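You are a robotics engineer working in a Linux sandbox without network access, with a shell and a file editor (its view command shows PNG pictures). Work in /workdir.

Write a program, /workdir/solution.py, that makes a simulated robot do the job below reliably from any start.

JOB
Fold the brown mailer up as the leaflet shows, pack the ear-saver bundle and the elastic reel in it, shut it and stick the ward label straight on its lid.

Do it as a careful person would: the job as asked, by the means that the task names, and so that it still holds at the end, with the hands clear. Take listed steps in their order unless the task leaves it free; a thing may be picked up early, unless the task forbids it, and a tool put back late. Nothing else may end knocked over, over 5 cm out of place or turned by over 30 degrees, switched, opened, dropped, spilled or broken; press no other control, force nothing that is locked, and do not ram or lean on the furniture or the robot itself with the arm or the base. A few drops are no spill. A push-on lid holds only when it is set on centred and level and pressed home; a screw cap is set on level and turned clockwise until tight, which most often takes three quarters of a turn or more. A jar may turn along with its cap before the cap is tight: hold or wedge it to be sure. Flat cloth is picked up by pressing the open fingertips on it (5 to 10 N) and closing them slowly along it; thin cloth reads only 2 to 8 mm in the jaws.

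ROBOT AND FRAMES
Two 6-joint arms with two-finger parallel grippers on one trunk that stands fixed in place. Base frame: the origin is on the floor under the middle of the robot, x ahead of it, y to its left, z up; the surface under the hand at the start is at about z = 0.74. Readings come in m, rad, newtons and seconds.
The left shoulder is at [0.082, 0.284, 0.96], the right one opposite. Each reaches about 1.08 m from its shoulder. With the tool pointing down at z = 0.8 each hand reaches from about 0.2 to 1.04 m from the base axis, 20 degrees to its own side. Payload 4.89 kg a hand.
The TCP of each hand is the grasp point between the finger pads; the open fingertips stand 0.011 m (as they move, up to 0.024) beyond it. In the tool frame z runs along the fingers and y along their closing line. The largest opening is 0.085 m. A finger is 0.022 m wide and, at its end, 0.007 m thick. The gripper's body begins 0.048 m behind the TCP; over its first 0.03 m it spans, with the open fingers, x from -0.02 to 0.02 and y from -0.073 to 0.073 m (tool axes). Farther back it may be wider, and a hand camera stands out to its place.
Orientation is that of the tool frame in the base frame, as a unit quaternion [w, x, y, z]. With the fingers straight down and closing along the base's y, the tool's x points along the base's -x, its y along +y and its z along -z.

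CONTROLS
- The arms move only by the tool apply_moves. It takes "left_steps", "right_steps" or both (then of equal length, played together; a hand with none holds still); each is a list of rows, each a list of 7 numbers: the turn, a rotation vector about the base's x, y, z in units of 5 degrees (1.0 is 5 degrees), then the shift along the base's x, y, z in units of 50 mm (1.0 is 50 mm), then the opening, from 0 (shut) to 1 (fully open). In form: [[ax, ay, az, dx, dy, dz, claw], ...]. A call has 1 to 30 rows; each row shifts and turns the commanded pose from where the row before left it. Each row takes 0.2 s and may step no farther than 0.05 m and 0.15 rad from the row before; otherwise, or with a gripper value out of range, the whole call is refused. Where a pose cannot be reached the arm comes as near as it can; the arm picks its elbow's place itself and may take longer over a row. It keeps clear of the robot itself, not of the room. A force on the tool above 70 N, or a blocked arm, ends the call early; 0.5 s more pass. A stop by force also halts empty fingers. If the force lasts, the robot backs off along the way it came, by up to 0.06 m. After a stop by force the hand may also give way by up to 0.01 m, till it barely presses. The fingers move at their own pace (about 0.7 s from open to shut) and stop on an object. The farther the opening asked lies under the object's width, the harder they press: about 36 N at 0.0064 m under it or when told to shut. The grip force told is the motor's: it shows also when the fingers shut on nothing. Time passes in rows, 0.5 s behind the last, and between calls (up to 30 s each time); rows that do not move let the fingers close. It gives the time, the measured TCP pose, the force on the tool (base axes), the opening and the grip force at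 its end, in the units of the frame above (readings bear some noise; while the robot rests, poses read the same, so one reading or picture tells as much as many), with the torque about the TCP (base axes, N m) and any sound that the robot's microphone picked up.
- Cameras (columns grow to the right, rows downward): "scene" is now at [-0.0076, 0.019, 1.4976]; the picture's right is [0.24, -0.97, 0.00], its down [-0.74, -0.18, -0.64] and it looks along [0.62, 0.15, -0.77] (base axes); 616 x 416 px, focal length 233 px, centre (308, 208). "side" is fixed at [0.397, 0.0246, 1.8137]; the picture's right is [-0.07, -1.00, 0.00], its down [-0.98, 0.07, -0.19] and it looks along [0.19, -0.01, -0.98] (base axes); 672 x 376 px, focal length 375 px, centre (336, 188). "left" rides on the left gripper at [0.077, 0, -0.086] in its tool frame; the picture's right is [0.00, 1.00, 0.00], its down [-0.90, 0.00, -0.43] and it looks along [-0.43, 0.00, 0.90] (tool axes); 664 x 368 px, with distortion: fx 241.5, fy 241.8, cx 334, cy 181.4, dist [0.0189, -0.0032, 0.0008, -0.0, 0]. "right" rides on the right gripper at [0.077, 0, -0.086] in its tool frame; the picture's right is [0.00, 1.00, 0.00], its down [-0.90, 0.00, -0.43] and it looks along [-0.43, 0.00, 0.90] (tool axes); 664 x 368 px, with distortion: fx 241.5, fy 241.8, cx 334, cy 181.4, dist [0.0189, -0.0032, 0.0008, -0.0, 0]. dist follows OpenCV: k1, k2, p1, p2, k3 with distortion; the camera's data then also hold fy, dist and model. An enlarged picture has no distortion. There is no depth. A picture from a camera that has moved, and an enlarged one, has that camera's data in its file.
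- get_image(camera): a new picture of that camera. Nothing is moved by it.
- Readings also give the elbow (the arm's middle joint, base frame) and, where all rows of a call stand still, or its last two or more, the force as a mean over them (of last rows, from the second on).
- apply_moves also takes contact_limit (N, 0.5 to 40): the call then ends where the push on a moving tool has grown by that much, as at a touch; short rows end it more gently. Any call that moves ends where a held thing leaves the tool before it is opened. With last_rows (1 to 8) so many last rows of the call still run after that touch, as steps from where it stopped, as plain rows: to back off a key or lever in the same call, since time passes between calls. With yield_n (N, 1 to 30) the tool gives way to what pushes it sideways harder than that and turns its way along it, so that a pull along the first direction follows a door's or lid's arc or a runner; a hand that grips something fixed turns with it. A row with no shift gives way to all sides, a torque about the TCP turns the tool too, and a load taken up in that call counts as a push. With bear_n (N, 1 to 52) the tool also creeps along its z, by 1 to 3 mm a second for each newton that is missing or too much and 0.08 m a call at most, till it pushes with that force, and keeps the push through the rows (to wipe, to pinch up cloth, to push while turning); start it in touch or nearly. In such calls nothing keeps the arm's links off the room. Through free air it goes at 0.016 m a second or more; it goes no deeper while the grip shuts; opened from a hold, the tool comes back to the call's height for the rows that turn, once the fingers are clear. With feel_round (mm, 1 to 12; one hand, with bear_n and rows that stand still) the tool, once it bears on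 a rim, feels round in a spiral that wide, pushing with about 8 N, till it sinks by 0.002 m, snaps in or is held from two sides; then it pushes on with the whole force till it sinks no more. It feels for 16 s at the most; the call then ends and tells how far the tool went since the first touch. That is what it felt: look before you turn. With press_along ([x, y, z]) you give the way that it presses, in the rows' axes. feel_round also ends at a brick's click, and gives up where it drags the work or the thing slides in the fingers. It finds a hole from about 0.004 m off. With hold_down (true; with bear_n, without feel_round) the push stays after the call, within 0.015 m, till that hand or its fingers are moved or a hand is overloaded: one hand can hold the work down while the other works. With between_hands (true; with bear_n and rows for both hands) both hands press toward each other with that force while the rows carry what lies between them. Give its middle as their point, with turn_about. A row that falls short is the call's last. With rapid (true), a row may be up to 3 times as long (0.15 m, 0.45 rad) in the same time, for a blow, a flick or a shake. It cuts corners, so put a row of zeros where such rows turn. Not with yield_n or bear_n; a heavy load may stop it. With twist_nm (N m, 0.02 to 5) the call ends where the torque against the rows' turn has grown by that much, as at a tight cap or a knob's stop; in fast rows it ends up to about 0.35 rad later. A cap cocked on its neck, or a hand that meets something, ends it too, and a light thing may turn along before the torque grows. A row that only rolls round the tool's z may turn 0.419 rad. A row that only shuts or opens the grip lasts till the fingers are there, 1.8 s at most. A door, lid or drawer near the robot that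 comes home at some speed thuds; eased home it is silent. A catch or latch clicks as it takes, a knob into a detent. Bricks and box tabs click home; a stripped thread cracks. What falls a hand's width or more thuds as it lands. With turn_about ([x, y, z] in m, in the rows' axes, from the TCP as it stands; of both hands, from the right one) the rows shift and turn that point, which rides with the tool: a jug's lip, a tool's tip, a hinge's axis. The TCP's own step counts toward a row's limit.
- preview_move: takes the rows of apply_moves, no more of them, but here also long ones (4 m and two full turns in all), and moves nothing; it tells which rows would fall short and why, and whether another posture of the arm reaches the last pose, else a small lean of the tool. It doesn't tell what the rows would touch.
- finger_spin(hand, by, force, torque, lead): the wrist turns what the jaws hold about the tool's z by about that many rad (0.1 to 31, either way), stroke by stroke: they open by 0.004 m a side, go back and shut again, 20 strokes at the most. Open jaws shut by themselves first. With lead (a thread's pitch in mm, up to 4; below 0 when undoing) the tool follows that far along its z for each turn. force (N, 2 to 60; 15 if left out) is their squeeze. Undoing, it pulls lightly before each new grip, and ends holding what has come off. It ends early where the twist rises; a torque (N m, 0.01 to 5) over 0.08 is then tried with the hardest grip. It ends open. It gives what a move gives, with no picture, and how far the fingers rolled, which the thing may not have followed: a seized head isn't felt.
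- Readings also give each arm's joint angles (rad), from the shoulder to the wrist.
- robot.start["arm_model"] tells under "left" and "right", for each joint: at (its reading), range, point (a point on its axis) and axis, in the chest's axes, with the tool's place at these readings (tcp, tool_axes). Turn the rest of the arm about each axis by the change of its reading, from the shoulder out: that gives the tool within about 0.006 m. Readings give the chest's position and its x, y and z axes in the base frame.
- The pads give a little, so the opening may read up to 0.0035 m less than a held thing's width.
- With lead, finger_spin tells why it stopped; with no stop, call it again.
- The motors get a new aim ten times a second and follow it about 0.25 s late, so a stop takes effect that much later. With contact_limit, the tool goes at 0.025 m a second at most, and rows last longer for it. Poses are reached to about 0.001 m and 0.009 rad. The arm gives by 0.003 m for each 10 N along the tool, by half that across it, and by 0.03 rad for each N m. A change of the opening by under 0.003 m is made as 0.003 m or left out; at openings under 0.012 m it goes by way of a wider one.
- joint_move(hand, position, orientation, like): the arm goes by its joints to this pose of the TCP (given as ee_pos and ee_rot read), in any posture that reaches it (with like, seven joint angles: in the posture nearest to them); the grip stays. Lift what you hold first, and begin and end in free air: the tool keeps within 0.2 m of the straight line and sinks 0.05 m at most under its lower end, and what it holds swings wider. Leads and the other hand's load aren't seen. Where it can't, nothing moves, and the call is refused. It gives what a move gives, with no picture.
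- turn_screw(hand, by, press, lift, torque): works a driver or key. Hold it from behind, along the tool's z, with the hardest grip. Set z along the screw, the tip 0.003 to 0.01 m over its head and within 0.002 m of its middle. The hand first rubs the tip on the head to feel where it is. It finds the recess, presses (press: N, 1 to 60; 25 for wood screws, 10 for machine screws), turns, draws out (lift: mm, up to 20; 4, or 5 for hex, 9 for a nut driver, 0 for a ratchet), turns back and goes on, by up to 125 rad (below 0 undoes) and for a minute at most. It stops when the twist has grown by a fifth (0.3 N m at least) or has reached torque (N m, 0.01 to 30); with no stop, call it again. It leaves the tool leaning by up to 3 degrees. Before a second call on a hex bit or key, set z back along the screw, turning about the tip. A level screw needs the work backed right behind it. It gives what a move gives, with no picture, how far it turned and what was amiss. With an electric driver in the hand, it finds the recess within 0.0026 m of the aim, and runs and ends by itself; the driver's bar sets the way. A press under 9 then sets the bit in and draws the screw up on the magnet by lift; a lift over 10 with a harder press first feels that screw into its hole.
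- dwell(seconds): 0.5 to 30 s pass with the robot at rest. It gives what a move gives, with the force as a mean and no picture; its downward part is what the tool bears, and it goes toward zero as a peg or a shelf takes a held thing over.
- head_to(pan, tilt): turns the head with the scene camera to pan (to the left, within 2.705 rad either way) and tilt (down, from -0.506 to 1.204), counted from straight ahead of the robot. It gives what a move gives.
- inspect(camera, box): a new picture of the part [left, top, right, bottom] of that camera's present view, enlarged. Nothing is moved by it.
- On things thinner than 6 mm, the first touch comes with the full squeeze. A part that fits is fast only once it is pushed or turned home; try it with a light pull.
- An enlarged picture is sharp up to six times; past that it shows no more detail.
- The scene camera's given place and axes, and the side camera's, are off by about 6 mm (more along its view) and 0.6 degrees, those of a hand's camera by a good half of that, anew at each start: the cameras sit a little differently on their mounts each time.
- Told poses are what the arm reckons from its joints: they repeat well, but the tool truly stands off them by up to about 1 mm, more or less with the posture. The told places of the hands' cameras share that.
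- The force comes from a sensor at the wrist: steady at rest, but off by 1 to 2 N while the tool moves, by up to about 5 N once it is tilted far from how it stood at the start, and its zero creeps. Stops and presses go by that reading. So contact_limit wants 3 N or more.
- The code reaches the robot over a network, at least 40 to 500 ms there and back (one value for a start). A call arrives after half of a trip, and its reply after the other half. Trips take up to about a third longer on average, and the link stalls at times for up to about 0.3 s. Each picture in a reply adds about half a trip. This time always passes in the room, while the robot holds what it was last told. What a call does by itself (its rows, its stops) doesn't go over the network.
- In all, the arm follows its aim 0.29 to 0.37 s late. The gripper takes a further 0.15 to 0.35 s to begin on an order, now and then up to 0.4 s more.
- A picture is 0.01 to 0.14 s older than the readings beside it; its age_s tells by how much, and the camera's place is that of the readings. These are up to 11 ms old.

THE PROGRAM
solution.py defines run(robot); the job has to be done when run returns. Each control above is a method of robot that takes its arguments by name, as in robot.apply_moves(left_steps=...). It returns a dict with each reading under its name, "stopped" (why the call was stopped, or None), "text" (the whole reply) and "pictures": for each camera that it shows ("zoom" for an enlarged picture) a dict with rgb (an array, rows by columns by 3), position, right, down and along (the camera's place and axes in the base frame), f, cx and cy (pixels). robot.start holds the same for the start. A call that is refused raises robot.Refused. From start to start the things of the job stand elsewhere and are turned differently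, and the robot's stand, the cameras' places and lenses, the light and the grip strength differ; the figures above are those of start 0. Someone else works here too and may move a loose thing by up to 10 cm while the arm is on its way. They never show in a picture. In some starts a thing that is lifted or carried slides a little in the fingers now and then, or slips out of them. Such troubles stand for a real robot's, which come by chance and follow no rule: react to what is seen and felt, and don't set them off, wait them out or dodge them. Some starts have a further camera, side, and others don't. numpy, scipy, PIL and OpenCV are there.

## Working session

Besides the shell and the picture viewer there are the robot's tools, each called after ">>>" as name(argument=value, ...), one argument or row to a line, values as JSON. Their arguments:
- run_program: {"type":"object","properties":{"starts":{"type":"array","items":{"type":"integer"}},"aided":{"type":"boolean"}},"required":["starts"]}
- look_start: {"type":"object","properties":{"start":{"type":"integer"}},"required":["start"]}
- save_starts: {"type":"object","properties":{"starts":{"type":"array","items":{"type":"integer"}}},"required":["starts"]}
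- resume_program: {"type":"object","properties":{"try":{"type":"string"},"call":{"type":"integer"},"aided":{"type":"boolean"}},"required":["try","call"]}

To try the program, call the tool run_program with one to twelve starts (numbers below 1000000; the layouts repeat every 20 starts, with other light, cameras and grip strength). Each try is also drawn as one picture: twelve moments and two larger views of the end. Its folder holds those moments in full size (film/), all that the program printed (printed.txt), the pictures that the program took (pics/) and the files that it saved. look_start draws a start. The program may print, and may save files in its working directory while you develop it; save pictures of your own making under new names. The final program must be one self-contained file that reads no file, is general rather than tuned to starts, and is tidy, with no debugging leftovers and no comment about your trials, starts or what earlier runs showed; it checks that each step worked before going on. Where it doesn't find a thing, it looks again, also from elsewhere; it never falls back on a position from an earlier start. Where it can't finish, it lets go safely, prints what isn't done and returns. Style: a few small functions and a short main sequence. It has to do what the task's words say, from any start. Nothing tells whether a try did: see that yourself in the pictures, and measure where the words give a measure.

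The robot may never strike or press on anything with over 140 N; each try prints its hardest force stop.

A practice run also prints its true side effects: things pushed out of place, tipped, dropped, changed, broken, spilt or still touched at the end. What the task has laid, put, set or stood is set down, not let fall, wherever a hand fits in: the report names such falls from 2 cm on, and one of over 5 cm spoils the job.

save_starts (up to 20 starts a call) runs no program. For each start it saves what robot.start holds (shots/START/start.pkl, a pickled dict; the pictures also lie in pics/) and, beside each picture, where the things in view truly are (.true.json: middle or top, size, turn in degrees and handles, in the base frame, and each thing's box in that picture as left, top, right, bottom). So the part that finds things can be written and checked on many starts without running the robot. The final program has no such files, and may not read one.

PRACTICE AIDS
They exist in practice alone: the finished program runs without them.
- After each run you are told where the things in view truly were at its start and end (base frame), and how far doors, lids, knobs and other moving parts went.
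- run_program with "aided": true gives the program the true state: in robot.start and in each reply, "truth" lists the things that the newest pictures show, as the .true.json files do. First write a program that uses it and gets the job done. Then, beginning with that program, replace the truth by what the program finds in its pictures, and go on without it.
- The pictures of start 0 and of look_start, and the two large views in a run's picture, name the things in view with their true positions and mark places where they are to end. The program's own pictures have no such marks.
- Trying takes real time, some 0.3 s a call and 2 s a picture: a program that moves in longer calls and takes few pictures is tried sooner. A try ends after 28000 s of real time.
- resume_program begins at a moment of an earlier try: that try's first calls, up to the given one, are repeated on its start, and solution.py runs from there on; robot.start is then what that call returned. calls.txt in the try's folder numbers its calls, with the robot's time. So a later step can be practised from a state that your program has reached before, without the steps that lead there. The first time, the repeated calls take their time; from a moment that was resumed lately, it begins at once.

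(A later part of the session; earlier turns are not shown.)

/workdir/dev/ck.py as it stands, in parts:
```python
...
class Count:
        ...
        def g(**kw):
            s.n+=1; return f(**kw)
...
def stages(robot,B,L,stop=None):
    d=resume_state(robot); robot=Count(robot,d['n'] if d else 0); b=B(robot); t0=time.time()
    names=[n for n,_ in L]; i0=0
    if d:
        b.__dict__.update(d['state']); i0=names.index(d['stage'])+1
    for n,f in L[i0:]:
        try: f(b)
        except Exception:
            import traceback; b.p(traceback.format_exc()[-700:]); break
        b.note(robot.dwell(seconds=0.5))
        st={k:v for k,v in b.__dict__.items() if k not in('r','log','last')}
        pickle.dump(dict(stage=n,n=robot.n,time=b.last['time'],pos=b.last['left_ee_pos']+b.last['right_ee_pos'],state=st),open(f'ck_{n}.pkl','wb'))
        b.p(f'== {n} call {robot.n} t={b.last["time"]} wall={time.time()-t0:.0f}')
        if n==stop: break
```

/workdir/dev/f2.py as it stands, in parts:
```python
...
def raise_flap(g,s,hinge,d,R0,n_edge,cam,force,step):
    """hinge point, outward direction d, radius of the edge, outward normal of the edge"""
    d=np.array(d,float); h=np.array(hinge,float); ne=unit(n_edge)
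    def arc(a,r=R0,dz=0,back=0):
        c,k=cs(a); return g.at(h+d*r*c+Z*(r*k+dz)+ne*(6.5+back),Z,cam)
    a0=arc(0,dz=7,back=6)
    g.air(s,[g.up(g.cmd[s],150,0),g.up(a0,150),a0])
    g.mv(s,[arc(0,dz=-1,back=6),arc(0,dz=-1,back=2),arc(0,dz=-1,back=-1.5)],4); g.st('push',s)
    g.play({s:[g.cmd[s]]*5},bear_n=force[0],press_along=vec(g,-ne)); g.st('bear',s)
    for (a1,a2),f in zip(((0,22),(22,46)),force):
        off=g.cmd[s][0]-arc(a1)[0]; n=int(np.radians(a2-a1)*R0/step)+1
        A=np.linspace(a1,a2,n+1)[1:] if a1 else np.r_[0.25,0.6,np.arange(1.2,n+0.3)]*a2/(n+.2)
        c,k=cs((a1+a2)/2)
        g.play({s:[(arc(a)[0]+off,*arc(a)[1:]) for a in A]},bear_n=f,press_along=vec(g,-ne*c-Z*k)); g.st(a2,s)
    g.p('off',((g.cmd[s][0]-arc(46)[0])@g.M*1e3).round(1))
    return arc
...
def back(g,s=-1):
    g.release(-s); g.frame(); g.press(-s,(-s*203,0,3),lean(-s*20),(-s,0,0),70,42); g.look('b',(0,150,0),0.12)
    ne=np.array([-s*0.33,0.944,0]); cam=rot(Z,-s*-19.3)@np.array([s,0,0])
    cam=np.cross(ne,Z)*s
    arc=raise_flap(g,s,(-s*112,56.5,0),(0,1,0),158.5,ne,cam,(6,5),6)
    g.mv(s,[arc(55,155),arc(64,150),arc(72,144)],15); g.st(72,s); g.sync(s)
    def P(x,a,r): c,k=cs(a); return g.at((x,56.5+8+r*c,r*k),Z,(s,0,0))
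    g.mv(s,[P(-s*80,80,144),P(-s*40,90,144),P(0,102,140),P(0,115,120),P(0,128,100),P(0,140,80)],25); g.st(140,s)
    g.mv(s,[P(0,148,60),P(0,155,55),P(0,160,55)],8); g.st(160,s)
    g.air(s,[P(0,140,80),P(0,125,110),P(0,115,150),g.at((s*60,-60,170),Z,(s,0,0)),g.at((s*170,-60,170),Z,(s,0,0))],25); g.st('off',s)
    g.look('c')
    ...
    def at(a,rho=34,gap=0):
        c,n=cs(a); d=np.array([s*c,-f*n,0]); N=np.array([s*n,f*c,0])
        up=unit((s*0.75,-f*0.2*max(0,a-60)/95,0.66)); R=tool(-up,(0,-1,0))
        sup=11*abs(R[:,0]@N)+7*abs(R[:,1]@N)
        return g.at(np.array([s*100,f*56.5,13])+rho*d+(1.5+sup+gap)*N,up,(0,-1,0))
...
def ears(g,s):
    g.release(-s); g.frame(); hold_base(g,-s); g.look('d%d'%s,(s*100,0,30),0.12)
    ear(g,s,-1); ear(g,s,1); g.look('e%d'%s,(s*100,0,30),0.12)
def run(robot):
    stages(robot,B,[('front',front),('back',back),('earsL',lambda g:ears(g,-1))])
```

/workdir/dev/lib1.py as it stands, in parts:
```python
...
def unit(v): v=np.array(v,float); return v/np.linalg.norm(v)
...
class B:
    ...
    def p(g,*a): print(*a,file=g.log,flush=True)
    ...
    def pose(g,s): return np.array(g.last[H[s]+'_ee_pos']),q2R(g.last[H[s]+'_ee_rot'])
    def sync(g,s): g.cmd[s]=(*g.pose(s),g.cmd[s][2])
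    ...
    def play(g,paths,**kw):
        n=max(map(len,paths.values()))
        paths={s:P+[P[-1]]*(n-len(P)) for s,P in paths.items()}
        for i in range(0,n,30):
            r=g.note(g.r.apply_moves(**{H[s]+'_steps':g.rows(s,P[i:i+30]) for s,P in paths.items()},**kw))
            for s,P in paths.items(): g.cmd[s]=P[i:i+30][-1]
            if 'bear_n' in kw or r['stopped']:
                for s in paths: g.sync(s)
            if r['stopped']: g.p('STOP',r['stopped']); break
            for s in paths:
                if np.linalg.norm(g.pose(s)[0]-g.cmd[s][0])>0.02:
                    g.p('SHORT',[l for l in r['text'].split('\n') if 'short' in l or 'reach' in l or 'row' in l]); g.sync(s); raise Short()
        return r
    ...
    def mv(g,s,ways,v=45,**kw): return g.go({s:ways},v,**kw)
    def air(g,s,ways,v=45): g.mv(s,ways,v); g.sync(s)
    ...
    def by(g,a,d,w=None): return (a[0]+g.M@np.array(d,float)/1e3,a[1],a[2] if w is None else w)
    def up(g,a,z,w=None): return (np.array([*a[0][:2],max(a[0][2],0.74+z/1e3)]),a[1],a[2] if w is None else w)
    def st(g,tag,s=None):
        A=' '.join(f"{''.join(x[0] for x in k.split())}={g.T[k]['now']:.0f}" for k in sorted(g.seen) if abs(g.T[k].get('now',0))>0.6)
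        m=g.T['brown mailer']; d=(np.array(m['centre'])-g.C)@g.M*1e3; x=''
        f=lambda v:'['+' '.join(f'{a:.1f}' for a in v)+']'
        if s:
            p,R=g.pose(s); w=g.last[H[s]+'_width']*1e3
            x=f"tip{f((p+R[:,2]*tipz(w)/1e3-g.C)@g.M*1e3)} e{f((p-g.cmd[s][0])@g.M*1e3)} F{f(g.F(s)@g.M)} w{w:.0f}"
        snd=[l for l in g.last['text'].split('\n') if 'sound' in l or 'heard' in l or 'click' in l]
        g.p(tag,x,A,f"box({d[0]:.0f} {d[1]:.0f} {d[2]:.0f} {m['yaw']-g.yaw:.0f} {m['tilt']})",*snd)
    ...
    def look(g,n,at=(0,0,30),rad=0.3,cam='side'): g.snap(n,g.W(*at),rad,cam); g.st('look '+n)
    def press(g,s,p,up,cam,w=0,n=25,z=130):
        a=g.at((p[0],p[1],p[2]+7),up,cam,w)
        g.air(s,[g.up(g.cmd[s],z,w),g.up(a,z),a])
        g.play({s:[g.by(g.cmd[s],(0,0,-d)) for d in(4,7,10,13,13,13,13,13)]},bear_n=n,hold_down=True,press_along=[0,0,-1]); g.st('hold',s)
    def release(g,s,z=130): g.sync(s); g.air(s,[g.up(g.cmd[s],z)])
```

>>> run_program(
  starts=[5,14],
  aided=true,
)

```text
start 5: the program ran to its end; ended at 46 s after 17 calls; force stops 1, the hardest at 70 N; side effects: sp mailer right inner is still touched; picture: runs/012_start5/film.png
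truly, at the start (base frame, m): brown mailer middle [0.598, -0.018, 0.741], turned -62.0 degrees; ear-saver bundle middle [0.405, 0.177, 0.749], turned -76.0 degrees; brown mailer inside top [0.602, -0.016, 0.743], turned -62.0 degrees; elastic reel middle [0.499, 0.27, 0.749], turned 144.0 degrees; ward label middle [0.895, -0.205, 0.815], turned -66.0 degrees; brown mailer right front ear middle [0.581, -0.169, 0.741], turned to -0.0 degrees (shut 90.0, open 0.0); brown mailer right outer wall middle [0.662, -0.137, 0.741], turned to -0.0 degrees (shut 90.0, open 0.0); brown mailer right wall top middle [0.678, -0.168, 0.741], turned to 0.0 degrees (shut 90.0, open 0.0); brown mailer right inner wall middle [0.694, -0.198, 0.741], turned to 0.0 degrees (shut 90.0, open 0.0); brown mailer front wall middle [0.521, -0.06, 0.741], turned to 0.0 degrees (shut 90.0, open 0.0); brown mailer right back ear middle [0.734, -0.088, 0.741], turned to 0.0 degrees (shut 90.0, open 0.0); brown mailer back wall middle [0.676, 0.023, 0.741], turned to -0.0 degrees (shut 90.0, open 0.0); brown mailer right lid wing middle [0.807, -0.038, 0.741], turned to 0.0 degrees (shut 90.0, open 0.0); brown mailer left inner wall middle [0.502, 0.162, 0.741], turned to 0.0 degrees (shut 90.0, open 0.0); small stock carton middle [0.7, 0.544, 0.785], turned -45.0 degrees; brown mailer left front ear middle [0.463, 0.051, 0.741], turned to -0.0 degrees (shut 90.0, open 0.0)
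truly, at the end (base frame, m): brown mailer middle [0.609, -0.014, 0.742], turned -64.0 degrees; ear-saver bundle middle [0.405, 0.177, 0.749], turned -76.0 degrees; brown mailer inside top [0.612, -0.013, 0.743], turned -64.0 degrees; elastic reel middle [0.499, 0.27, 0.749], turned 144.0 degrees; ward label middle [0.895, -0.205, 0.815], turned -66.0 degrees; brown mailer right inner wall middle [0.699, -0.197, 0.741], turned to 0.5 degrees (shut 90.0, open 0.0); brown mailer right wall top middle [0.684, -0.167, 0.741], turned to -0.3 degrees (shut 90.0, open 0.0); brown mailer right outer wall middle [0.669, -0.136, 0.742], turned to -0.2 degrees (shut 90.0, open 0.0); brown mailer right back ear middle [0.742, -0.088, 0.742], turned to 0.0 degrees (shut 90.0, open 0.0); brown mailer right front ear middle [0.586, -0.165, 0.742], turned to 0.0 degrees (shut 90.0, open 0.0); brown mailer right lid wing middle [0.817, -0.04, 0.742], turned to 0.0 degrees (shut 90.0, open 0.0); brown mailer tuck flap middle [0.839, 0.099, 0.742], turned to -0.0 degrees (shut 90.0, open 0.0); brown mailer lid middle [0.765, 0.063, 0.742], turned to 0.0 degrees (shut 90.0, open 0.0); label feeder middle [0.939, -0.186, 0.777], turned -66.0 degrees; brown mailer back wall middle [0.688, 0.025, 0.742], turned to -0.0 degrees (shut 90.0, open 0.0); brown mailer front wall middle [0.53, -0.053, 0.742], turned to 0.0 degrees (shut 90.0, open 0.0)
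truly, parts that move: brown mailer right front ear turns from 90 (shut) to 0 (open) degrees: -0 at the start, -0 to -0 on the way, 0 at the end; brown mailer right outer wall turns from 90 (shut) to 0 (open) degrees: -0 at the start, -0.2 to 0.5 on the way, -0.2 at the end; brown mailer right wall top turns from 90 (shut) to 0 (open) degrees: 0 at the start, -0.3 to 0 on the way, -0.3 at the end; brown mailer right inner wall turns from 90 (shut) to 0 (open) degrees: 0 at the start, 0 to 0.5 on the way, 0.5 at the end; brown mailer front wall turns from 90 (shut) to 0 (open) degrees: 0 at the start, 0 to 0 on the way, 0 at the end; brown mailer right back ear turns from 90 (shut) to 0 (open) degrees: 0 at the start, 0 to 0 on the way, 0 at the end; brown mailer back wall turns from 90 (shut) to 0 (open) degrees: -0 at the start, -0 to -0 on the way, -0 at the end; brown mailer right lid wing turns from 90 (shut) to 0 (open) degrees: 0 at the start, 0 to 0 on the way, 0 at the end

start 14: the program ran to its end; ended at 104 s after 41 calls; force stops 1, the hardest at 70 N; side effects: sp mailer is still touched; picture: runs/012_start14/film.png
truly, at the start (base frame, m): brown mailer middle [0.561, -0.001, 0.741], turned -65.0 degrees; ear-saver bundle middle [0.587, 0.301, 0.749], turned 50.0 degrees; brown mailer inside top [0.564, 0.001, 0.743], turned -65.0 degrees; elastic reel middle [0.515, 0.365, 0.749], turned -49.0 degrees; ward label middle [0.782, -0.295, 0.815], turned -75.0 degrees; small stock carton middle [0.7, 0.544, 0.785], turned -45.0 degrees; brown mailer right front ear middle [0.534, -0.15, 0.741], turned to -0.0 degrees (shut 90.0, open 0.0); brown mailer right outer wall middle [0.617, -0.123, 0.741], turned to -0.0 degrees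 (shut 90.0, open 0.0); brown mailer right wall top middle [0.632, -0.155, 0.741], turned to 0.0 degrees (shut 90.0, open 0.0); brown mailer right inner wall middle [0.646, -0.186, 0.741], turned to 0.0 degrees (shut 90.0, open 0.0); brown mailer left lid wing middle [0.671, 0.177, 0.741], turned to 0.0 degrees (shut 90.0, open 0.0); brown mailer front wall middle [0.481, -0.037, 0.741], turned to 0.0 degrees (shut 90.0, open 0.0); leaflet middle [0.918, 0.241, 0.873], turned -44.0 degrees; brown mailer right back ear middle [0.692, -0.078, 0.741], turned to 0.0 degrees (shut 90.0, open 0.0); brown mailer left back ear middle [0.587, 0.149, 0.741], turned to 0.0 degrees (shut 90.0, open 0.0); brown mailer left inner wall middle [0.475, 0.185, 0.741], turned to 0.0 degrees (shut 90.0, open 0.0)
truly, at the end (base frame, m): brown mailer middle [0.572, 0.003, 0.741], turned -66.0 degrees; ear-saver bundle middle [0.587, 0.301, 0.749], turned 50.0 degrees; brown mailer inside top [0.575, 0.005, 0.743], turned -66.0 degrees; elastic reel middle [0.515, 0.365, 0.749], turned -49.0 degrees; ward label middle [0.782, -0.295, 0.815], turned -75.0 degrees; brown mailer right outer wall middle [0.626, -0.121, 0.742], turned to 0.1 degrees (shut 90.0, open 0.0); brown mailer left inner wall middle [0.49, 0.19, 0.742], turned to -0.0 degrees (shut 90.0, open 0.0); brown mailer left wall top middle [0.504, 0.159, 0.742], turned to -0.0 degrees (shut 90.0, open 0.0); brown mailer front wall middle [0.491, -0.032, 0.742], turned to 0.0 degrees (shut 90.0, open 0.0); brown mailer right front ear middle [0.542, -0.146, 0.742], turned to 0.0 degrees (shut 90.0, open 0.0); brown mailer left outer wall middle [0.518, 0.127, 0.742], turned to 0.0 degrees (shut 90.0, open 0.0); brown mailer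 back wall middle [0.652, 0.038, 0.741], turned to 0.0 degrees (shut 90.0, open 0.0); brown mailer right wall top middle [0.639, -0.153, 0.742], turned to -0.7 degrees (shut 90.0, open 0.0); brown mailer right back ear middle [0.701, -0.077, 0.742], turned to 0.0 degrees (shut 90.0, open 0.0); brown mailer left back ear middle [0.601, 0.152, 0.742], turned to 0.1 degrees (shut 90.0, open 0.0); brown mailer right inner wall middle [0.653, -0.184, 0.742], turned to 0.7 degrees (shut 90.0, open 0.0)
truly, parts that move: brown mailer right front ear turns from 90 (shut) to 0 (open) degrees: -0 at the start, -0 to -0 on the way, 0 at the end; brown mailer right outer wall turns from 90 (shut) to 0 (open) degrees: -0 at the start, -0.3 to 0.6 on the way, 0.1 at the end; brown mailer right wall top turns from 90 (shut) to 0 (open) degrees: 0 at the start, -0.8 to 0 on the way, -0.7 at the end; brown mailer right inner wall turns from 90 (shut) to 0 (open) degrees: 0 at the start, 0 to 0.8 on the way, 0.7 at the end; brown mailer left lid wing turns from 90 (shut) to 0 (open) degrees: 0 at the start, -0.1 to 0 on the way, -0.1 at the end; brown mailer front wall turns from 90 (shut) to 0 (open) degrees: 0 at the start, 0 to 0 on the way, 0 at the end; brown mailer right back ear turns from 90 (shut) to 0 (open) degrees: 0 at the start, 0 to 0 on the way, 0 at the end; brown mailer left back ear turns from 90 (shut) to 0 (open) degrees: 0 at the start, 0 to 0.1 on the way, 0.1 at the end
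```

```bash
/workdir/dev/lg
```

```text
## 012_start14
hold tip[25.5 24.4 7.4] e[0.0 0.0 0.0] F[-3.0 -11.4 43.7] w0  box(0 0 1 0 0)
look a   box(0 0 1 0 0)
push tip[-32.7 -124.9 -0.0] e[-0.7 -0.6 1.0] F[-0.7 -1.7 1.9] w0  box(0 0 1 0 0)
STOP stopped in row 4 (right hand): the force on the tool passed its limit at 70 N (the readings are from after the stop); the commanded pose is now the measured one
bear tip[-32.9 -121.1 -0.0] e[0.0 0.0 0.0] F[-1.2 -6.3 2.9] w0  box(0 3 1 -1 0)
22 tip[-32.5 -75.0 15.1] e[0.0 0.0 0.0] F[-0.6 -0.1 -0.7] w0  box(0 12 1 -2 0)
46 tip[-32.5 -43.2 24.7] e[0.0 0.0 0.0] F[-0.4 0.3 -0.4] w0  box(0 12 1 -2 0)
off [ -0.6  63.5 -20.5]
92 tip[-31.9 -61.9 46.7] e[0.0 -0.6 0.7] F[-0.8 -1.0 0.7] w0  box(0 12 1 -2 0)
168 tip[-32.4 -21.0 12.2] e[-0.3 -0.9 0.2] F[0.0 0.1 0.5] w0  box(0 12 1 -2 0)
off tip[-32.4 -60.7 150.5] e[0.0 0.0 0.0] F[0.4 -0.2 -0.5] w0  box(0 12 1 -2 0)
== front call 12 t=33.8 wall=85
hold tip[202.3 1.3 4.1] e[0.0 0.0 0.0] F[-6.8 -5.6 42.3] w75  box(0 0 2 0 0)
look b   box(0 0 2 0 0)
push tip[114.0 221.5 0.1] e[0.2 1.7 1.1] F[1.9 4.8 2.0] w0  box(1 -0 2 0 0)
bear tip[112.8 220.7 -0.0] e[0.0 0.0 0.0] F[1.1 5.4 1.4] w0  box(1 -1 2 0 0)
22 tip[113.2 206.7 58.9] e[0.0 0.0 0.0] F[0.0 1.3 -0.3] w0 riw=1 rwt=-1 box(1 -1 2 0 0)
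46 tip[106.0 151.1 100.1] e[0.0 0.0 0.0] F[0.1 0.6 -0.4] w0 riw=1 rwt=-1 box(1 -1 2 0 0)
off [ -8.1 -21.7 -13.9]
72 tip[114.0 107.5 136.6] e[-0.1 0.3 -0.4] F[0.0 0.0 -0.6] w0 riw=1 rwt=-1 box(1 -1 2 0 0)
140 tip[0.1 3.2 51.1] e[0.1 0.0 -0.3] F[-0.6 0.2 1.0] w0 riw=1 rwt=-1 box(1 -1 2 0 0)
160 tip[-0.1 13.1 18.3] e[-0.2 0.3 -0.5] F[-0.6 0.8 1.3] w0 riw=1 rwt=-1 box(1 -1 2 0 0)
off tip[-169.9 -59.6 169.6] e[0.0 0.0 0.0] F[0.5 -0.0 0.2] w0 riw=1 rwt=-1 box(1 -1 2 0 0)
look c  riw=1 rwt=-1 box(1 -1 2 0 0)
== back call 27 t=72.7 wall=193
STOP stopped in row 2 (right hand): the held thing left the tool; the commanded pose is now the measured one
hold tip[45.5 -4.7 5.1] e[0.0 0.0 0.0] F[-0.8 -7.1 30.9] w0 riw=1 rwt=-1 box(0 0 1 1 0)
look d-1  riw=1 rwt=-1 box(0 0 1 1 0)
at ear tip[-132.9 -85.1 12.8] e[0.0 0.0 0.0] F[-1.2 0.7 0.7] w0 riw=1 rwt=-1 box(0 0 1 1 0)
90 tip[-106.3 -22.1 12.6] e[0.2 0.5 -0.5] F[-1.1 1.3 0.8] w0 rwt=-1 box(0 0 1 1 0)
155 tip[-74.2 -30.3 13.1] e[0.2 0.4 0.0] F[-1.6 2.2 -0.5] w0 rwt=-1 box(0 0 1 1 0)
off tip[-188.2 -22.2 72.3] e[0.0 0.0 0.0] F[-1.2 1.0 0.3] w0 riw=1 rwt=-1 box(0 0 1 1 0)
at ear tip[-135.0 84.5 13.9] e[0.0 0.0 0.0] F[-0.3 1.4 1.5] w0 rwt=-1 box(0 0 1 1 0)
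90 tip[-106.9 22.6 13.4] e[-0.2 -0.0 0.5] F[-2.0 0.9 0.8] w0 rwt=-1 box(0 0 1 1 0)
155 tip[-74.6 30.8 13.3] e[-0.2 0.1 0.3] F[-0.9 -0.1 1.7] w0 rwt=-1 box(0 0 1 1 0)
off tip[-187.4 23.6 72.7] e[0.0 0.0 0.0] F[-1.0 0.7 1.0] w0 riw=1 rwt=-1 box(0 1 1 1 0)
look e-1  riw=1 rwt=-1 box(0 1 1 1 0)
== earsL call 41 t=104.2 wall=283
## 012_start5
hold tip[24.2 24.5 8.7] e[0.0 0.0 0.0] F[-4.5 -12.1 43.6] w0  box(0 1 1 0 0)
look a   box(0 1 1 0 0)
push tip[-32.4 -124.7 -0.6] e[-0.4 -0.4 0.4] F[-0.5 -1.4 1.4] w0  box(0 1 1 0 0)
STOP stopped in row 4 (right hand): the force on the tool passed its limit at 70 N (the readings are from after the stop); the commanded pose is now the measured one
bear tip[-32.6 -120.9 -0.8] e[0.0 0.0 0.0] F[-0.9 -6.5 2.5] w0  box(2 4 1 -1 0)
22 tip[-32.0 -76.7 14.2] e[0.0 0.0 0.0] F[-0.1 -0.3 0.2] w0  box(2 12 1 -2 0)
46 tip[-32.7 -44.1 23.7] e[0.0 0.0 0.0] F[0.1 -0.2 0.3] w0  box(2 12 1 -2 0)
off [ -0.7  62.5 -21.5]
92 tip[-31.9 -62.2 46.7] e[0.2 -0.9 0.7] F[-0.1 -0.2 0.0] w0  box(2 12 1 -2 0)
168 tip[-32.0 -19.6 11.8] e[-0.0 0.4 -0.2] F[-0.2 0.0 0.7] w0  box(2 12 1 -2 0)
off tip[-32.0 -60.2 149.9] e[0.0 0.0 0.0] F[-0.1 -0.3 -0.2] w0  box(2 12 1 -2 0)
== front call 12 t=34.4 wall=83
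hold tip[203.3 1.5 6.0] e[0.0 0.0 0.0] F[-7.6 -6.8 43.4] w73  box(0 0 2 0 0)
look b   box(0 0 2 0 0)
SHORT ['left hand out of reach, approached as far as the arm can: row 9 (row 9: joint 3 at its end (1 is at the shoulder); short by 0.007 m and 0.0 rad)']
.py", line 59, in mv
    def mv(g,s,ways,v=45,**kw): return g.go({s:ways},v,**kw)
                                       ~~~~^^^^^^^^^^^^^^^^^
  File "solution.py", line 58, in go
    def go(g,hw,v=45,wr=0.14,**kw): return g.play({s:g.interp(g.cmd[s],w,v,wr) for s,w in hw.items()},**kw)
                                           ~~~~~~^^^^^^^^^^^^^^^^^^^^^^^^^^^^^^^^^^^^^^^^^^^^^^^^^^^^^^^^^^
  File "solution.py", line 48, in play
    g.p('SHORT',[l for l in r['text'].split('\n') if 'short' in l or 'reach' in l or 'row' in l]); g.sync(s); raise Short()
                                                                                                              ^^^^^^^^^^^^^
<run_path>.Short
```

```bash
cd /workdir/dev; python - <<'EOF'
s=open('lib1.py').read()
s=s.replace("w{w:.0f}\"","w{w:.0f} O{f(g.F(-s)@g.M)}\"")
i=s.index("    def press(g"); j=s.index("    def release(g")
s=s[:i]+'''    def press(g,s,p,up,cam,w=0,n=25,z=130):
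        a=g.at((p[0],p[1],p[2]+11*abs(unit(up)@Z-1)**.5*1.35),up,cam,w)
        g.air(s,[g.up(g.cmd[s],z,w),g.up(a,z),g.by(a,(0,0,6))]); F0=g.F(s)
        g.mv(s,[g.by(a,(0,0,-n/4))],5)
        for k in range(2):
            F=(g.F(s)-F0)@g.M; g.st('hold',s)
            g.mv(s,[g.by(g.cmd[s],(F[0]/4,F[1]/4,(F[2]-n)/3))],5)
        g.st('hold',s)
'''+s[j:]
s=s.replace("if np.linalg.norm(g.pose(s)[0]-g.cmd[s][0])>0.02:","if 'out of reach' in r['text'] or np.linalg.norm(g.pose(s)[0]-g.cmd[s][0])>0.03:")
s=s.replace("def release(g,s,z=130): g.sync(s); g.air(s,[g.up(g.cmd[s],z)])","def release(g,s,z=130): g.air(s,[g.up(g.cmd[s],z)])")
open('lib1.py','w').write(s)
s=open('ck.py').read()
s=s.replace("traceback.format_exc()[-700:]","' '.join(traceback.format_exc().split()[-12:])")
open('ck.py','w').write(s)
s=open('f2.py').read()
s=s.replace("for (a1,a2),f in zip(((0,22),(22,46)),force):","for (a1,a2),f in zip(((0,6),(6,10),(10,14),(14,18),(18,22),(22,28),(28,36),(36,46)),[force[0]]*5+[force[1]]*3):")
s=s.replace("for a in A]},bear_n","for a in [*A,a2,a2]]},bear_n")
s=s.replace("(6,5),6)","[(6,5),(9,7)][VAR%2],6)").replace("n=42","n=38").replace("70,42)","70,38)")
s=s.replace(",('earsL',lambda g:ears(g,-1))","")
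open('f2.py','w').write(s)
EOF
./mk lib1.py ck.py f2.py
```

```text
(no output)
```

>>> run_program(
  starts=[14,34],
  aided=true,
)

```text
start 14: the program ran to its end; ended at 90 s after 43 calls; force stops 0; side effects: sp mailer right inner is still touched; picture: runs/013_start14/film.png
truly, at the start (base frame, m): brown mailer middle [0.561, -0.001, 0.741], turned -65.0 degrees; ear-saver bundle middle [0.587, 0.301, 0.749], turned 50.0 degrees; brown mailer inside top [0.564, 0.001, 0.743], turned -65.0 degrees; elastic reel middle [0.515, 0.365, 0.749], turned -49.0 degrees; ward label middle [0.782, -0.295, 0.815], turned -75.0 degrees; small stock carton middle [0.7, 0.544, 0.785], turned -45.0 degrees; brown mailer right front ear middle [0.534, -0.15, 0.741], turned to -0.0 degrees (shut 90.0, open 0.0); brown mailer right outer wall middle [0.617, -0.123, 0.741], turned to -0.0 degrees (shut 90.0, open 0.0); brown mailer right wall top middle [0.632, -0.155, 0.741], turned to 0.0 degrees (shut 90.0, open 0.0); brown mailer right inner wall middle [0.646, -0.186, 0.741], turned to 0.0 degrees (shut 90.0, open 0.0); brown mailer left lid wing middle [0.671, 0.177, 0.741], turned to 0.0 degrees (shut 90.0, open 0.0); brown mailer front wall middle [0.481, -0.037, 0.741], turned to 0.0 degrees (shut 90.0, open 0.0); leaflet middle [0.918, 0.241, 0.873], turned -44.0 degrees; brown mailer right back ear middle [0.692, -0.078, 0.741], turned to 0.0 degrees (shut 90.0, open 0.0); brown mailer left back ear middle [0.587, 0.149, 0.741], turned to 0.0 degrees (shut 90.0, open 0.0); brown mailer left inner wall middle [0.475, 0.185, 0.741], turned to 0.0 degrees (shut 90.0, open 0.0)
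truly, at the end (base frame, m): brown mailer middle [0.561, -0.001, 0.742], turned -67.0 degrees; ear-saver bundle middle [0.587, 0.301, 0.749], turned 50.0 degrees; brown mailer inside top [0.565, 0.001, 0.743], turned -67.0 degrees; elastic reel middle [0.515, 0.365, 0.749], turned -49.0 degrees; ward label middle [0.782, -0.295, 0.815], turned -75.0 degrees; brown mailer right inner wall middle [0.643, -0.188, 0.741], turned to 0.6 degrees (shut 90.0, open 0.0); brown mailer right wall top middle [0.629, -0.156, 0.741], turned to -0.6 degrees (shut 90.0, open 0.0); brown mailer right outer wall middle [0.615, -0.124, 0.742], turned to -0.0 degrees (shut 90.0, open 0.0); brown mailer right back ear middle [0.691, -0.081, 0.742], turned to 0.0 degrees (shut 90.0, open 0.0); brown mailer right front ear middle [0.532, -0.149, 0.747], turned to 0.0 degrees (shut 90.0, open 0.0); brown mailer left front ear middle [0.433, 0.08, 0.747], turned to -0.0 degrees (shut 90.0, open 0.0); brown mailer right lid wing middle [0.768, -0.037, 0.744], turned to 0.3 degrees (shut 90.0, open 0.0); brown mailer left wall top middle [0.494, 0.155, 0.742], turned to -0.1 degrees (shut 90.0, open 0.0); brown mailer left inner wall middle [0.48, 0.187, 0.742], turned to -0.0 degrees (shut 90.0, open 0.0); brown mailer left outer wall middle [0.508, 0.123, 0.742], turned to 0.1 degrees (shut 90.0, open 0.0); label feeder middle [0.828, -0.283, 0.777], turned -75.0 degrees
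truly, parts that move: brown mailer right front ear turns from 90 (shut) to 0 (open) degrees: -0 at the start, -0 to -0 on the way, 0 at the end; brown mailer right outer wall turns from 90 (shut) to 0 (open) degrees: -0 at the start, -0.2 to 0.1 on the way, -0 at the end; brown mailer right wall top turns from 90 (shut) to 0 (open) degrees: 0 at the start, -0.6 to 0 on the way, -0.6 at the end; brown mailer right inner wall turns from 90 (shut) to 0 (open) degrees: 0 at the start, 0 to 0.6 on the way, 0.6 at the end; brown mailer left lid wing turns from 90 (shut) to 0 (open) degrees: 0 at the start, 0 to 0 on the way, 0 at the end; brown mailer front wall turns from 90 (shut) to 0 (open) degrees: 0 at the start, 0 to 26.3 on the way, 9.8 at the end; brown mailer right back ear turns from 90 (shut) to 0 (open) degrees: 0 at the start, 0 to 0 on the way, 0 at the end; brown mailer left back ear turns from 90 (shut) to 0 (open) degrees: 0 at the start, 0 to 0 on the way, 0 at the end

start 34: the program ran to its end; ended at 87 s after 43 calls; force stops 0; side effects: sp mailer right inner is still touched; picture: runs/013_start34/film.png
truly, at the start (base frame, m): brown mailer middle [0.561, -0.001, 0.741], turned -65.0 degrees; ear-saver bundle middle [0.587, 0.301, 0.749], turned 50.0 degrees; brown mailer inside top [0.564, 0.001, 0.743], turned -65.0 degrees; elastic reel middle [0.515, 0.365, 0.749], turned -49.0 degrees; ward label middle [0.782, -0.295, 0.815], turned -75.0 degrees; small stock carton middle [0.7, 0.544, 0.785], turned -45.0 degrees; brown mailer left lid wing middle [0.671, 0.177, 0.741], turned to 0.0 degrees (shut 90.0, open 0.0); brown mailer right outer wall middle [0.617, -0.123, 0.741], turned to -0.0 degrees (shut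 90.0, open 0.0); brown mailer right wall top middle [0.632, -0.155, 0.741], turned to 0.0 degrees (shut 90.0, open 0.0); brown mailer right inner wall middle [0.646, -0.186, 0.741], turned to 0.0 degrees (shut 90.0, open 0.0); brown mailer right front ear middle [0.534, -0.15, 0.741], turned to -0.0 degrees (shut 90.0, open 0.0); brown mailer left back ear middle [0.587, 0.149, 0.741], turned to 0.0 degrees (shut 90.0, open 0.0); brown mailer right back ear middle [0.692, -0.078, 0.741], turned to 0.0 degrees (shut 90.0, open 0.0); brown mailer left inner wall middle [0.475, 0.185, 0.741], turned to 0.0 degrees (shut 90.0, open 0.0); brown mailer left wall top middle [0.49, 0.154, 0.741], turned to 0.0 degrees (shut 90.0, open 0.0); brown mailer front wall middle [0.481, -0.037, 0.741], turned to 0.0 degrees (shut 90.0, open 0.0)
truly, at the end (base frame, m): brown mailer middle [0.561, -0.001, 0.742], turned -67.0 degrees; ear-saver bundle middle [0.587, 0.301, 0.749], turned 50.0 degrees; brown mailer inside top [0.565, 0.001, 0.743], turned -67.0 degrees; elastic reel middle [0.515, 0.365, 0.749], turned -49.0 degrees; ward label middle [0.782, -0.295, 0.815], turned -75.0 degrees; brown mailer right inner wall middle [0.642, -0.188, 0.741], turned to 0.7 degrees (shut 90.0, open 0.0); brown mailer right wall top middle [0.628, -0.157, 0.741], turned to -0.5 degrees (shut 90.0, open 0.0); brown mailer right outer wall middle [0.614, -0.125, 0.742], turned to -0.1 degrees (shut 90.0, open 0.0); brown mailer right front ear middle [0.531, -0.149, 0.745], turned to 0.0 degrees (shut 90.0, open 0.0); brown mailer right back ear middle [0.69, -0.081, 0.745], turned to 0.0 degrees (shut 90.0, open 0.0); brown mailer left front ear middle [0.433, 0.08, 0.745], turned to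 -0.0 degrees (shut 90.0, open 0.0); brown mailer right lid wing middle [0.766, -0.038, 0.758], turned to 0.1 degrees (shut 90.0, open 0.0); brown mailer left wall top middle [0.495, 0.156, 0.742], turned to -0.1 degrees (shut 90.0, open 0.0); brown mailer left inner wall middle [0.481, 0.187, 0.742], turned to -0.0 degrees (shut 90.0, open 0.0); brown mailer left outer wall middle [0.508, 0.124, 0.742], turned to 0.1 degrees (shut 90.0, open 0.0); label feeder middle [0.828, -0.283, 0.777], turned -75.0 degrees
truly, parts that move: brown mailer left lid wing turns from 90 (shut) to 0 (open) degrees: 0 at the start, 0 to 0 on the way, 0 at the end; brown mailer right outer wall turns from 90 (shut) to 0 (open) degrees: -0 at the start, -0.1 to 0.8 on the way, -0.1 at the end; brown mailer right wall top turns from 90 (shut) to 0 (open) degrees: 0 at the start, -0.6 to 0 on the way, -0.5 at the end; brown mailer right inner wall turns from 90 (shut) to 0 (open) degrees: 0 at the start, 0 to 0.7 on the way, 0.7 at the end; brown mailer right front ear turns from 90 (shut) to 0 (open) degrees: -0 at the start, -0 to -0 on the way, 0 at the end; brown mailer left back ear turns from 90 (shut) to 0 (open) degrees: 0 at the start, 0 to 0.2 on the way, 0.2 at the end; brown mailer right back ear turns from 90 (shut) to 0 (open) degrees: 0 at the start, 0 to 0 on the way, 0 at the end; brown mailer left inner wall turns from 90 (shut) to 0 (open) degrees: 0 at the start, 0 to 0 on the way, -0 at the end
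```

```bash
/workdir/dev/lg
```

```text
## 013_start14
hold tip[25.1 24.6 7.6] e[0.2 0.6 7.7] F[-1.1 -6.1 21.2] w0 O[0.1 0.6 0.1]  box(0 0 1 0 0)
hold tip[25.1 24.6 7.5] e[0.7 2.2 13.6] F[-1.9 -5.2 35.0] w0 O[-0.1 0.6 -0.2]  box(0 0 1 0 0)
hold tip[25.2 24.6 7.5] e[1.3 3.5 15.0] F[-1.8 -1.1 38.9] w0 O[0.3 0.7 0.1]  box(0 0 1 0 0)
look a   box(0 0 1 0 0)
push tip[-32.0 -125.1 -0.1] e[0.2 -0.7 0.9] F[0.3 -1.8 2.8] w0 O[-1.6 -0.4 38.3]  box(0 0 1 0 0)
bear tip[-32.5 -122.8 0.1] e[0.0 0.0 0.0] F[-1.6 -13.2 4.1] w0 O[-1.3 0.4 37.7]  box(-1 0 1 0 0)
6 tip[-33.3 -119.9 3.9] e[0.0 0.0 0.0] F[-4.8 -15.8 -0.8] w0 O[-0.2 4.2 36.0] fw=3 box(-0 2 1 -1 0)
10 tip[-33.8 -118.4 8.1] e[0.0 0.0 0.0] F[-4.9 -17.2 -0.1] w0 O[0.2 6.0 35.4] fw=8 box(-1 4 1 -2 0)
14 tip[-34.2 -117.2 11.8] e[0.0 0.0 0.0] F[-6.6 -17.6 -0.7] w0 O[0.6 7.5 34.9] fw=11 box(-0 4 1 -2 0)
18 tip[-34.1 -115.4 16.2] e[0.0 0.0 0.0] F[-5.1 -17.6 -0.4] w0 O[0.6 8.3 34.5] fw=15 box(-0 4 1 -2 0)
22 tip[-34.2 -113.6 20.5] e[0.0 0.0 0.0] F[-7.7 -19.2 1.4] w0 O[0.9 8.6 34.4] fw=20 box(-0 4 1 -2 0)
28 tip[-33.2 -111.6 28.5] e[0.0 0.0 0.0] F[-5.1 -10.8 0.5] w0 O[0.9 8.4 34.8] fw=26 box(-0 4 1 -2 0)
36 tip[-31.5 -102.7 36.3] e[0.0 0.0 0.0] F[-0.8 -1.2 -0.1] w0 O[0.8 7.8 35.5] fw=10 box(-0 4 1 -2 0)
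46 tip[-31.7 -85.0 35.2] e[0.0 0.0 0.0] F[0.3 -0.1 0.1] w0 O[0.7 7.6 35.4] fw=10 box(-0 4 1 -2 0)
off [  0.2  21.7 -10. ]
92 tip[-32.1 -61.4 46.0] e[-0.1 -0.0 0.0] F[-0.6 -0.4 -0.5] w0 O[0.5 7.6 36.1] fw=10 box(-0 4 1 -2 0)
168 tip[-31.4 -20.2 11.5] e[0.7 -0.1 -0.5] F[-0.8 0.0 0.4] w0 O[1.1 7.2 36.1] fw=10 box(-0 4 1 -2 0)
off tip[-31.1 -59.8 149.1] e[0.0 0.0 0.0] F[-0.3 0.4 -0.3] w0 O[0.4 6.8 35.8] fw=10 box(-0 4 1 -2 0)
== front call 20 t=43.4 wall=120
hold tip[202.9 1.0 4.9] e[-0.4 1.0 7.3] F[-3.5 -2.3 17.3] w72 O[-0.2 0.3 0.4] fw=10 box(0 0 2 0 0)
hold tip[202.6 0.6 4.6] e[0.1 1.4 13.4] F[-1.8 -2.7 33.3] w74 O[-0.3 0.0 0.5] fw=10 box(0 0 2 0 0)
hold tip[202.6 0.7 4.4] e[0.8 2.4 15.1] F[-2.3 -3.1 35.6] w75 O[-0.2 0.2 0.3] fw=10 box(0 0 2 0 0)
look b  fw=10 box(0 0 2 0 0)
push tip[113.9 221.1 0.1] e[0.2 1.2 1.1] F[2.5 4.9 1.5] w0 O[-1.7 -3.0 36.0] fw=10 box(0 0 2 0 0)
bear tip[113.5 220.9 0.1] e[0.0 0.0 0.0] F[1.8 4.8 1.7] w0 O[-2.0 -3.3 36.2] fw=10 box(0 0 2 0 0)
6 tip[113.1 219.8 15.0] e[0.0 0.0 0.0] F[0.8 5.0 -0.5] w0 O[-2.0 -3.6 36.3] bw=4 fw=10 l=3 rlw=2 box(-0 -1 2 0 0)
10 tip[112.8 217.8 26.9] e[0.0 0.0 0.0] F[0.9 5.8 -1.1] w0 O[-2.0 -3.6 36.3] bw=6 fw=10 l=5 rlw=4 box(-0 -1 2 0 0)
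14 tip[112.7 215.2 37.1] e[0.0 0.0 0.0] F[0.5 6.2 0.4] w0 O[-2.1 -3.7 36.4] bw=8 fw=10 l=8 rlw=6 box(-0 -1 2 0 0)
18 tip[112.8 211.5 48.4] e[0.0 0.0 0.0] F[-0.2 5.4 0.3] w0 O[-2.0 -3.8 36.4] bw=11 fw=10 l=9 rlw=6 box(-0 -1 2 0 0)
22 tip[112.8 207.5 58.3] e[0.0 0.0 0.0] F[1.0 6.5 0.5] w0 O[-2.0 -3.9 36.4] bw=13 fw=10 l=12 rlw=7 box(0 -2 2 0 0)
28 tip[113.1 200.3 73.5] e[0.0 0.0 0.0] F[1.4 5.3 0.8] w0 O[-2.0 -3.7 36.5] bw=18 fw=10 l=13 rlw=7 box(0 -2 2 0 0)
36 tip[111.5 183.1 88.5] e[0.0 0.0 0.0] F[0.2 0.6 -0.2] w0 O[-2.1 -3.5 36.3] bw=2 fw=10 l=-1 box(0 -2 2 0 0)
46 tip[108.0 155.7 101.4] e[0.0 0.0 0.0] F[0.1 0.5 -0.3] w0 O[-2.0 -3.5 36.3] bw=2 fw=10 l=-1 box(0 -2 2 0 0)
off [ -6.  -17.  -12.6]
72 tip[114.3 106.9 136.4] e[0.0 -0.1 -0.6] F[0.3 0.2 0.2] w0 O[-2.1 -3.0 36.2] bw=2 fw=10 l=-1 box(0 -2 2 0 0)
140 tip[-0.6 3.3 51.7] e[-0.6 -0.0 0.3] F[-0.6 -0.3 0.4] w0 O[-1.8 -3.9 37.1] bw=2 fw=10 l=-1 box(0 -2 2 0 0)
160 tip[-0.1 13.0 19.3] e[-0.1 0.0 0.5] F[-0.3 0.7 0.9] w0 O[-2.0 -3.4 36.3] bw=2 fw=10 l=-1 box(0 -2 2 0 0)
off tip[-169.7 -60.0 169.7] e[0.0 0.0 0.0] F[0.7 1.3 0.2] w0 O[-1.4 -3.6 35.9]  box(0 -2 2 0 0)
look c   box(0 -2 2 0 0)
== back call 43 t=89.8 wall=260
## 013_start34
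hold tip[25.6 24.5 8.4] e[0.7 0.5 8.5] F[-2.6 -7.5 22.8] w0 O[-0.0 -0.1 0.4]  box(0 0 1 0 0)
hold tip[25.6 24.4 8.2] e[1.0 1.9 13.6] F[-2.4 -6.3 33.9] w0 O[-0.2 -0.0 0.2]  box(0 0 1 0 0)
hold tip[25.6 24.5 8.3] e[1.4 3.2 15.2] F[-4.2 -3.1 36.1] w0 O[-0.3 0.1 0.1]  box(0 0 1 0 0)
look a   box(0 0 1 0 0)
push tip[-31.8 -124.7 -0.1] e[0.2 -0.3 0.9] F[-0.7 -2.3 2.2] w0 O[-3.9 -3.0 35.7]  box(0 0 1 0 0)
bear tip[-32.2 -121.9 0.1] e[0.0 0.0 0.0] F[-1.9 -12.8 3.9] w0 O[-3.7 -1.0 34.9]  box(-0 1 1 -1 0)
6 tip[-33.7 -118.8 3.8] e[0.0 0.0 0.0] F[-5.0 -15.8 -0.6] w0 O[-1.9 3.9 33.1] fw=4 box(0 3 1 -2 0)
10 tip[-33.7 -116.6 8.3] e[0.0 0.0 0.0] F[-5.3 -16.0 -0.5] w0 O[-0.6 4.8 32.4] fw=7 row=1 box(-0 4 1 -2 0)
14 tip[-34.1 -115.1 12.2] e[0.0 0.0 0.0] F[-4.5 -16.9 -0.7] w0 O[-0.5 5.7 32.0] fw=11 row=1 box(0 5 1 -2 0)
18 tip[-34.5 -113.4 15.7] e[0.0 0.0 0.0] F[-5.5 -18.1 0.0] w0 O[-0.3 6.9 31.6] fw=14 row=1 box(0 5 1 -2 0)
22 tip[-34.4 -111.6 20.4] e[0.0 0.0 0.0] F[-7.7 -18.0 1.6] w0 O[-0.0 7.4 31.3] fw=19 row=1 box(1 6 1 -2 0)
28 tip[-33.7 -109.3 28.6] e[0.0 0.0 0.0] F[-4.9 -11.3 0.6] w0 O[-0.1 7.4 31.6] fw=26 row=1 box(1 6 1 -2 0)
36 tip[-31.8 -94.8 33.0] e[0.0 0.0 0.0] F[-0.1 -0.0 -0.1] w0 O[-0.2 6.7 32.2] fw=7 row=1 box(1 6 1 -3 0)
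46 tip[-32.3 -77.1 31.7] e[0.0 0.0 0.0] F[-0.1 -0.5 -0.1] w0 O[-0.2 6.5 32.4] fw=7 row=1 box(1 6 1 -3 0)
off [ -0.2  29.5 -13.5]
92 tip[-31.2 -61.4 46.6] e[0.7 0.1 0.6] F[0.2 0.7 -0.3] w0 O[-0.0 6.1 32.5] fw=7 row=1 box(1 6 1 -3 0)
168 tip[-32.5 -20.5 11.6] e[-0.4 -0.5 -0.4] F[-0.1 -0.3 0.3] w0 O[-0.2 5.8 32.9] fw=7 row=1 box(0 5 1 -3 0)
off tip[-32.9 -60.9 149.6] e[0.0 0.0 0.0] F[-0.2 -0.1 -0.5] w0 O[0.1 6.0 32.0] fw=7 row=1 box(0 5 1 -3 0)
== front call 20 t=42.0 wall=119
hold tip[203.1 0.8 5.7] e[-0.1 0.8 8.0] F[-1.6 -2.8 19.6] w72 O[-0.3 -0.3 -0.1] fw=7 box(0 0 2 0 0)
hold tip[203.2 1.2 5.4] e[0.0 1.9 13.6] F[-3.3 -3.9 33.8] w74 O[-0.2 -0.0 0.0] fw=7 box(0 0 2 0 0)
hold tip[203.2 0.7 5.3] e[0.7 2.3 14.9] F[-1.8 -3.2 35.6] w74 O[-0.2 -0.2 -0.2] fw=7 box(0 0 2 0 0)
look b  fw=7 box(0 0 2 0 0)
push tip[113.2 221.9 0.3] e[-0.5 1.9 1.3] F[1.3 5.4 -0.8] w0 O[-2.1 -4.0 35.8] fw=7 box(1 -0 2 0 0)
bear tip[112.2 220.9 0.4] e[0.0 0.0 0.0] F[1.0 6.8 -0.2] w0 O[-1.9 -4.4 36.0] fw=7 box(1 -1 2 1 0)
6 tip[111.3 219.1 16.4] e[0.0 0.0 0.0] F[0.3 8.4 0.0] w0 O[-1.8 -4.9 36.1] bw=3 fw=7 l=4 rlw=3 box(0 -2 2 1 0)
10 tip[111.2 217.0 27.8] e[0.0 0.0 0.0] F[-1.3 9.7 0.9] w0 O[-1.9 -4.9 36.1] bw=6 fw=7 l=6 rlw=4 box(0 -2 2 1 0)
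14 tip[110.9 213.7 38.9] e[0.0 0.0 0.0] F[-0.0 9.2 0.7] w0 O[-1.8 -4.9 36.1] bw=8 fw=7 l=8 rlw=5 box(1 -4 2 1 0)
18 tip[111.2 210.4 49.7] e[0.0 0.0 0.0] F[-0.8 9.1 1.5] w0 O[-1.7 -4.9 36.0] bw=11 fw=7 l=11 rlw=7 box(1 -4 2 1 0)
22 tip[111.3 206.2 59.9] e[0.0 0.0 0.0] F[0.4 9.0 1.6] w0 O[-1.7 -4.9 36.1] bw=13 fw=7 l=14 rlw=9 box(1 -4 2 1 0)
28 tip[111.6 198.5 74.7] e[0.0 0.0 0.0] F[1.1 7.7 0.9] w0 O[-1.8 -4.9 36.0] bw=18 fw=7 l=15 rlw=9 box(1 -4 2 1 0)
36 tip[111.6 186.8 93.0] e[0.0 0.0 0.0] F[1.5 6.4 1.8] w0 O[-1.7 -4.9 36.0] bw=25 fw=7 l=16 rlw=10 box(1 -4 2 1 0)
46 tip[109.8 162.2 109.7] e[0.0 0.0 0.0] F[-0.3 -0.5 -0.2] w0 O[-1.7 -5.0 35.9] bw=6 fw=7 l=5 riw=1 box(1 -4 2 1 0)
off [ -4.4 -10.2  -4.3]
72 tip[114.7 106.9 136.9] e[0.5 -0.2 -0.1] F[-0.6 0.0 0.2] w0 O[-1.8 -4.8 35.3] bw=6 fw=7 l=5 riw=1 box(1 -4 2 1 0)
140 tip[0.1 3.8 50.9] e[0.1 0.5 -0.5] F[0.0 0.0 0.6] w0 O[-1.5 -5.0 36.0] bw=6 fw=7 l=5 riw=1 box(1 -4 2 1 0)
160 tip[-0.1 12.9 18.4] e[-0.1 0.1 -0.4] F[0.2 0.7 0.1] w0 O[-1.8 -4.8 35.5] bw=6 fw=7 l=5 riw=1 box(1 -4 2 1 0)
off tip[-170.6 -59.5 169.4] e[0.0 0.0 0.0] F[0.0 -0.2 -0.3] w0 O[-0.9 -4.9 35.9] riw=1 box(1 -4 2 1 0)
look c  riw=1 box(1 -4 2 1 0)
== back call 43 t=86.6 wall=252
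```

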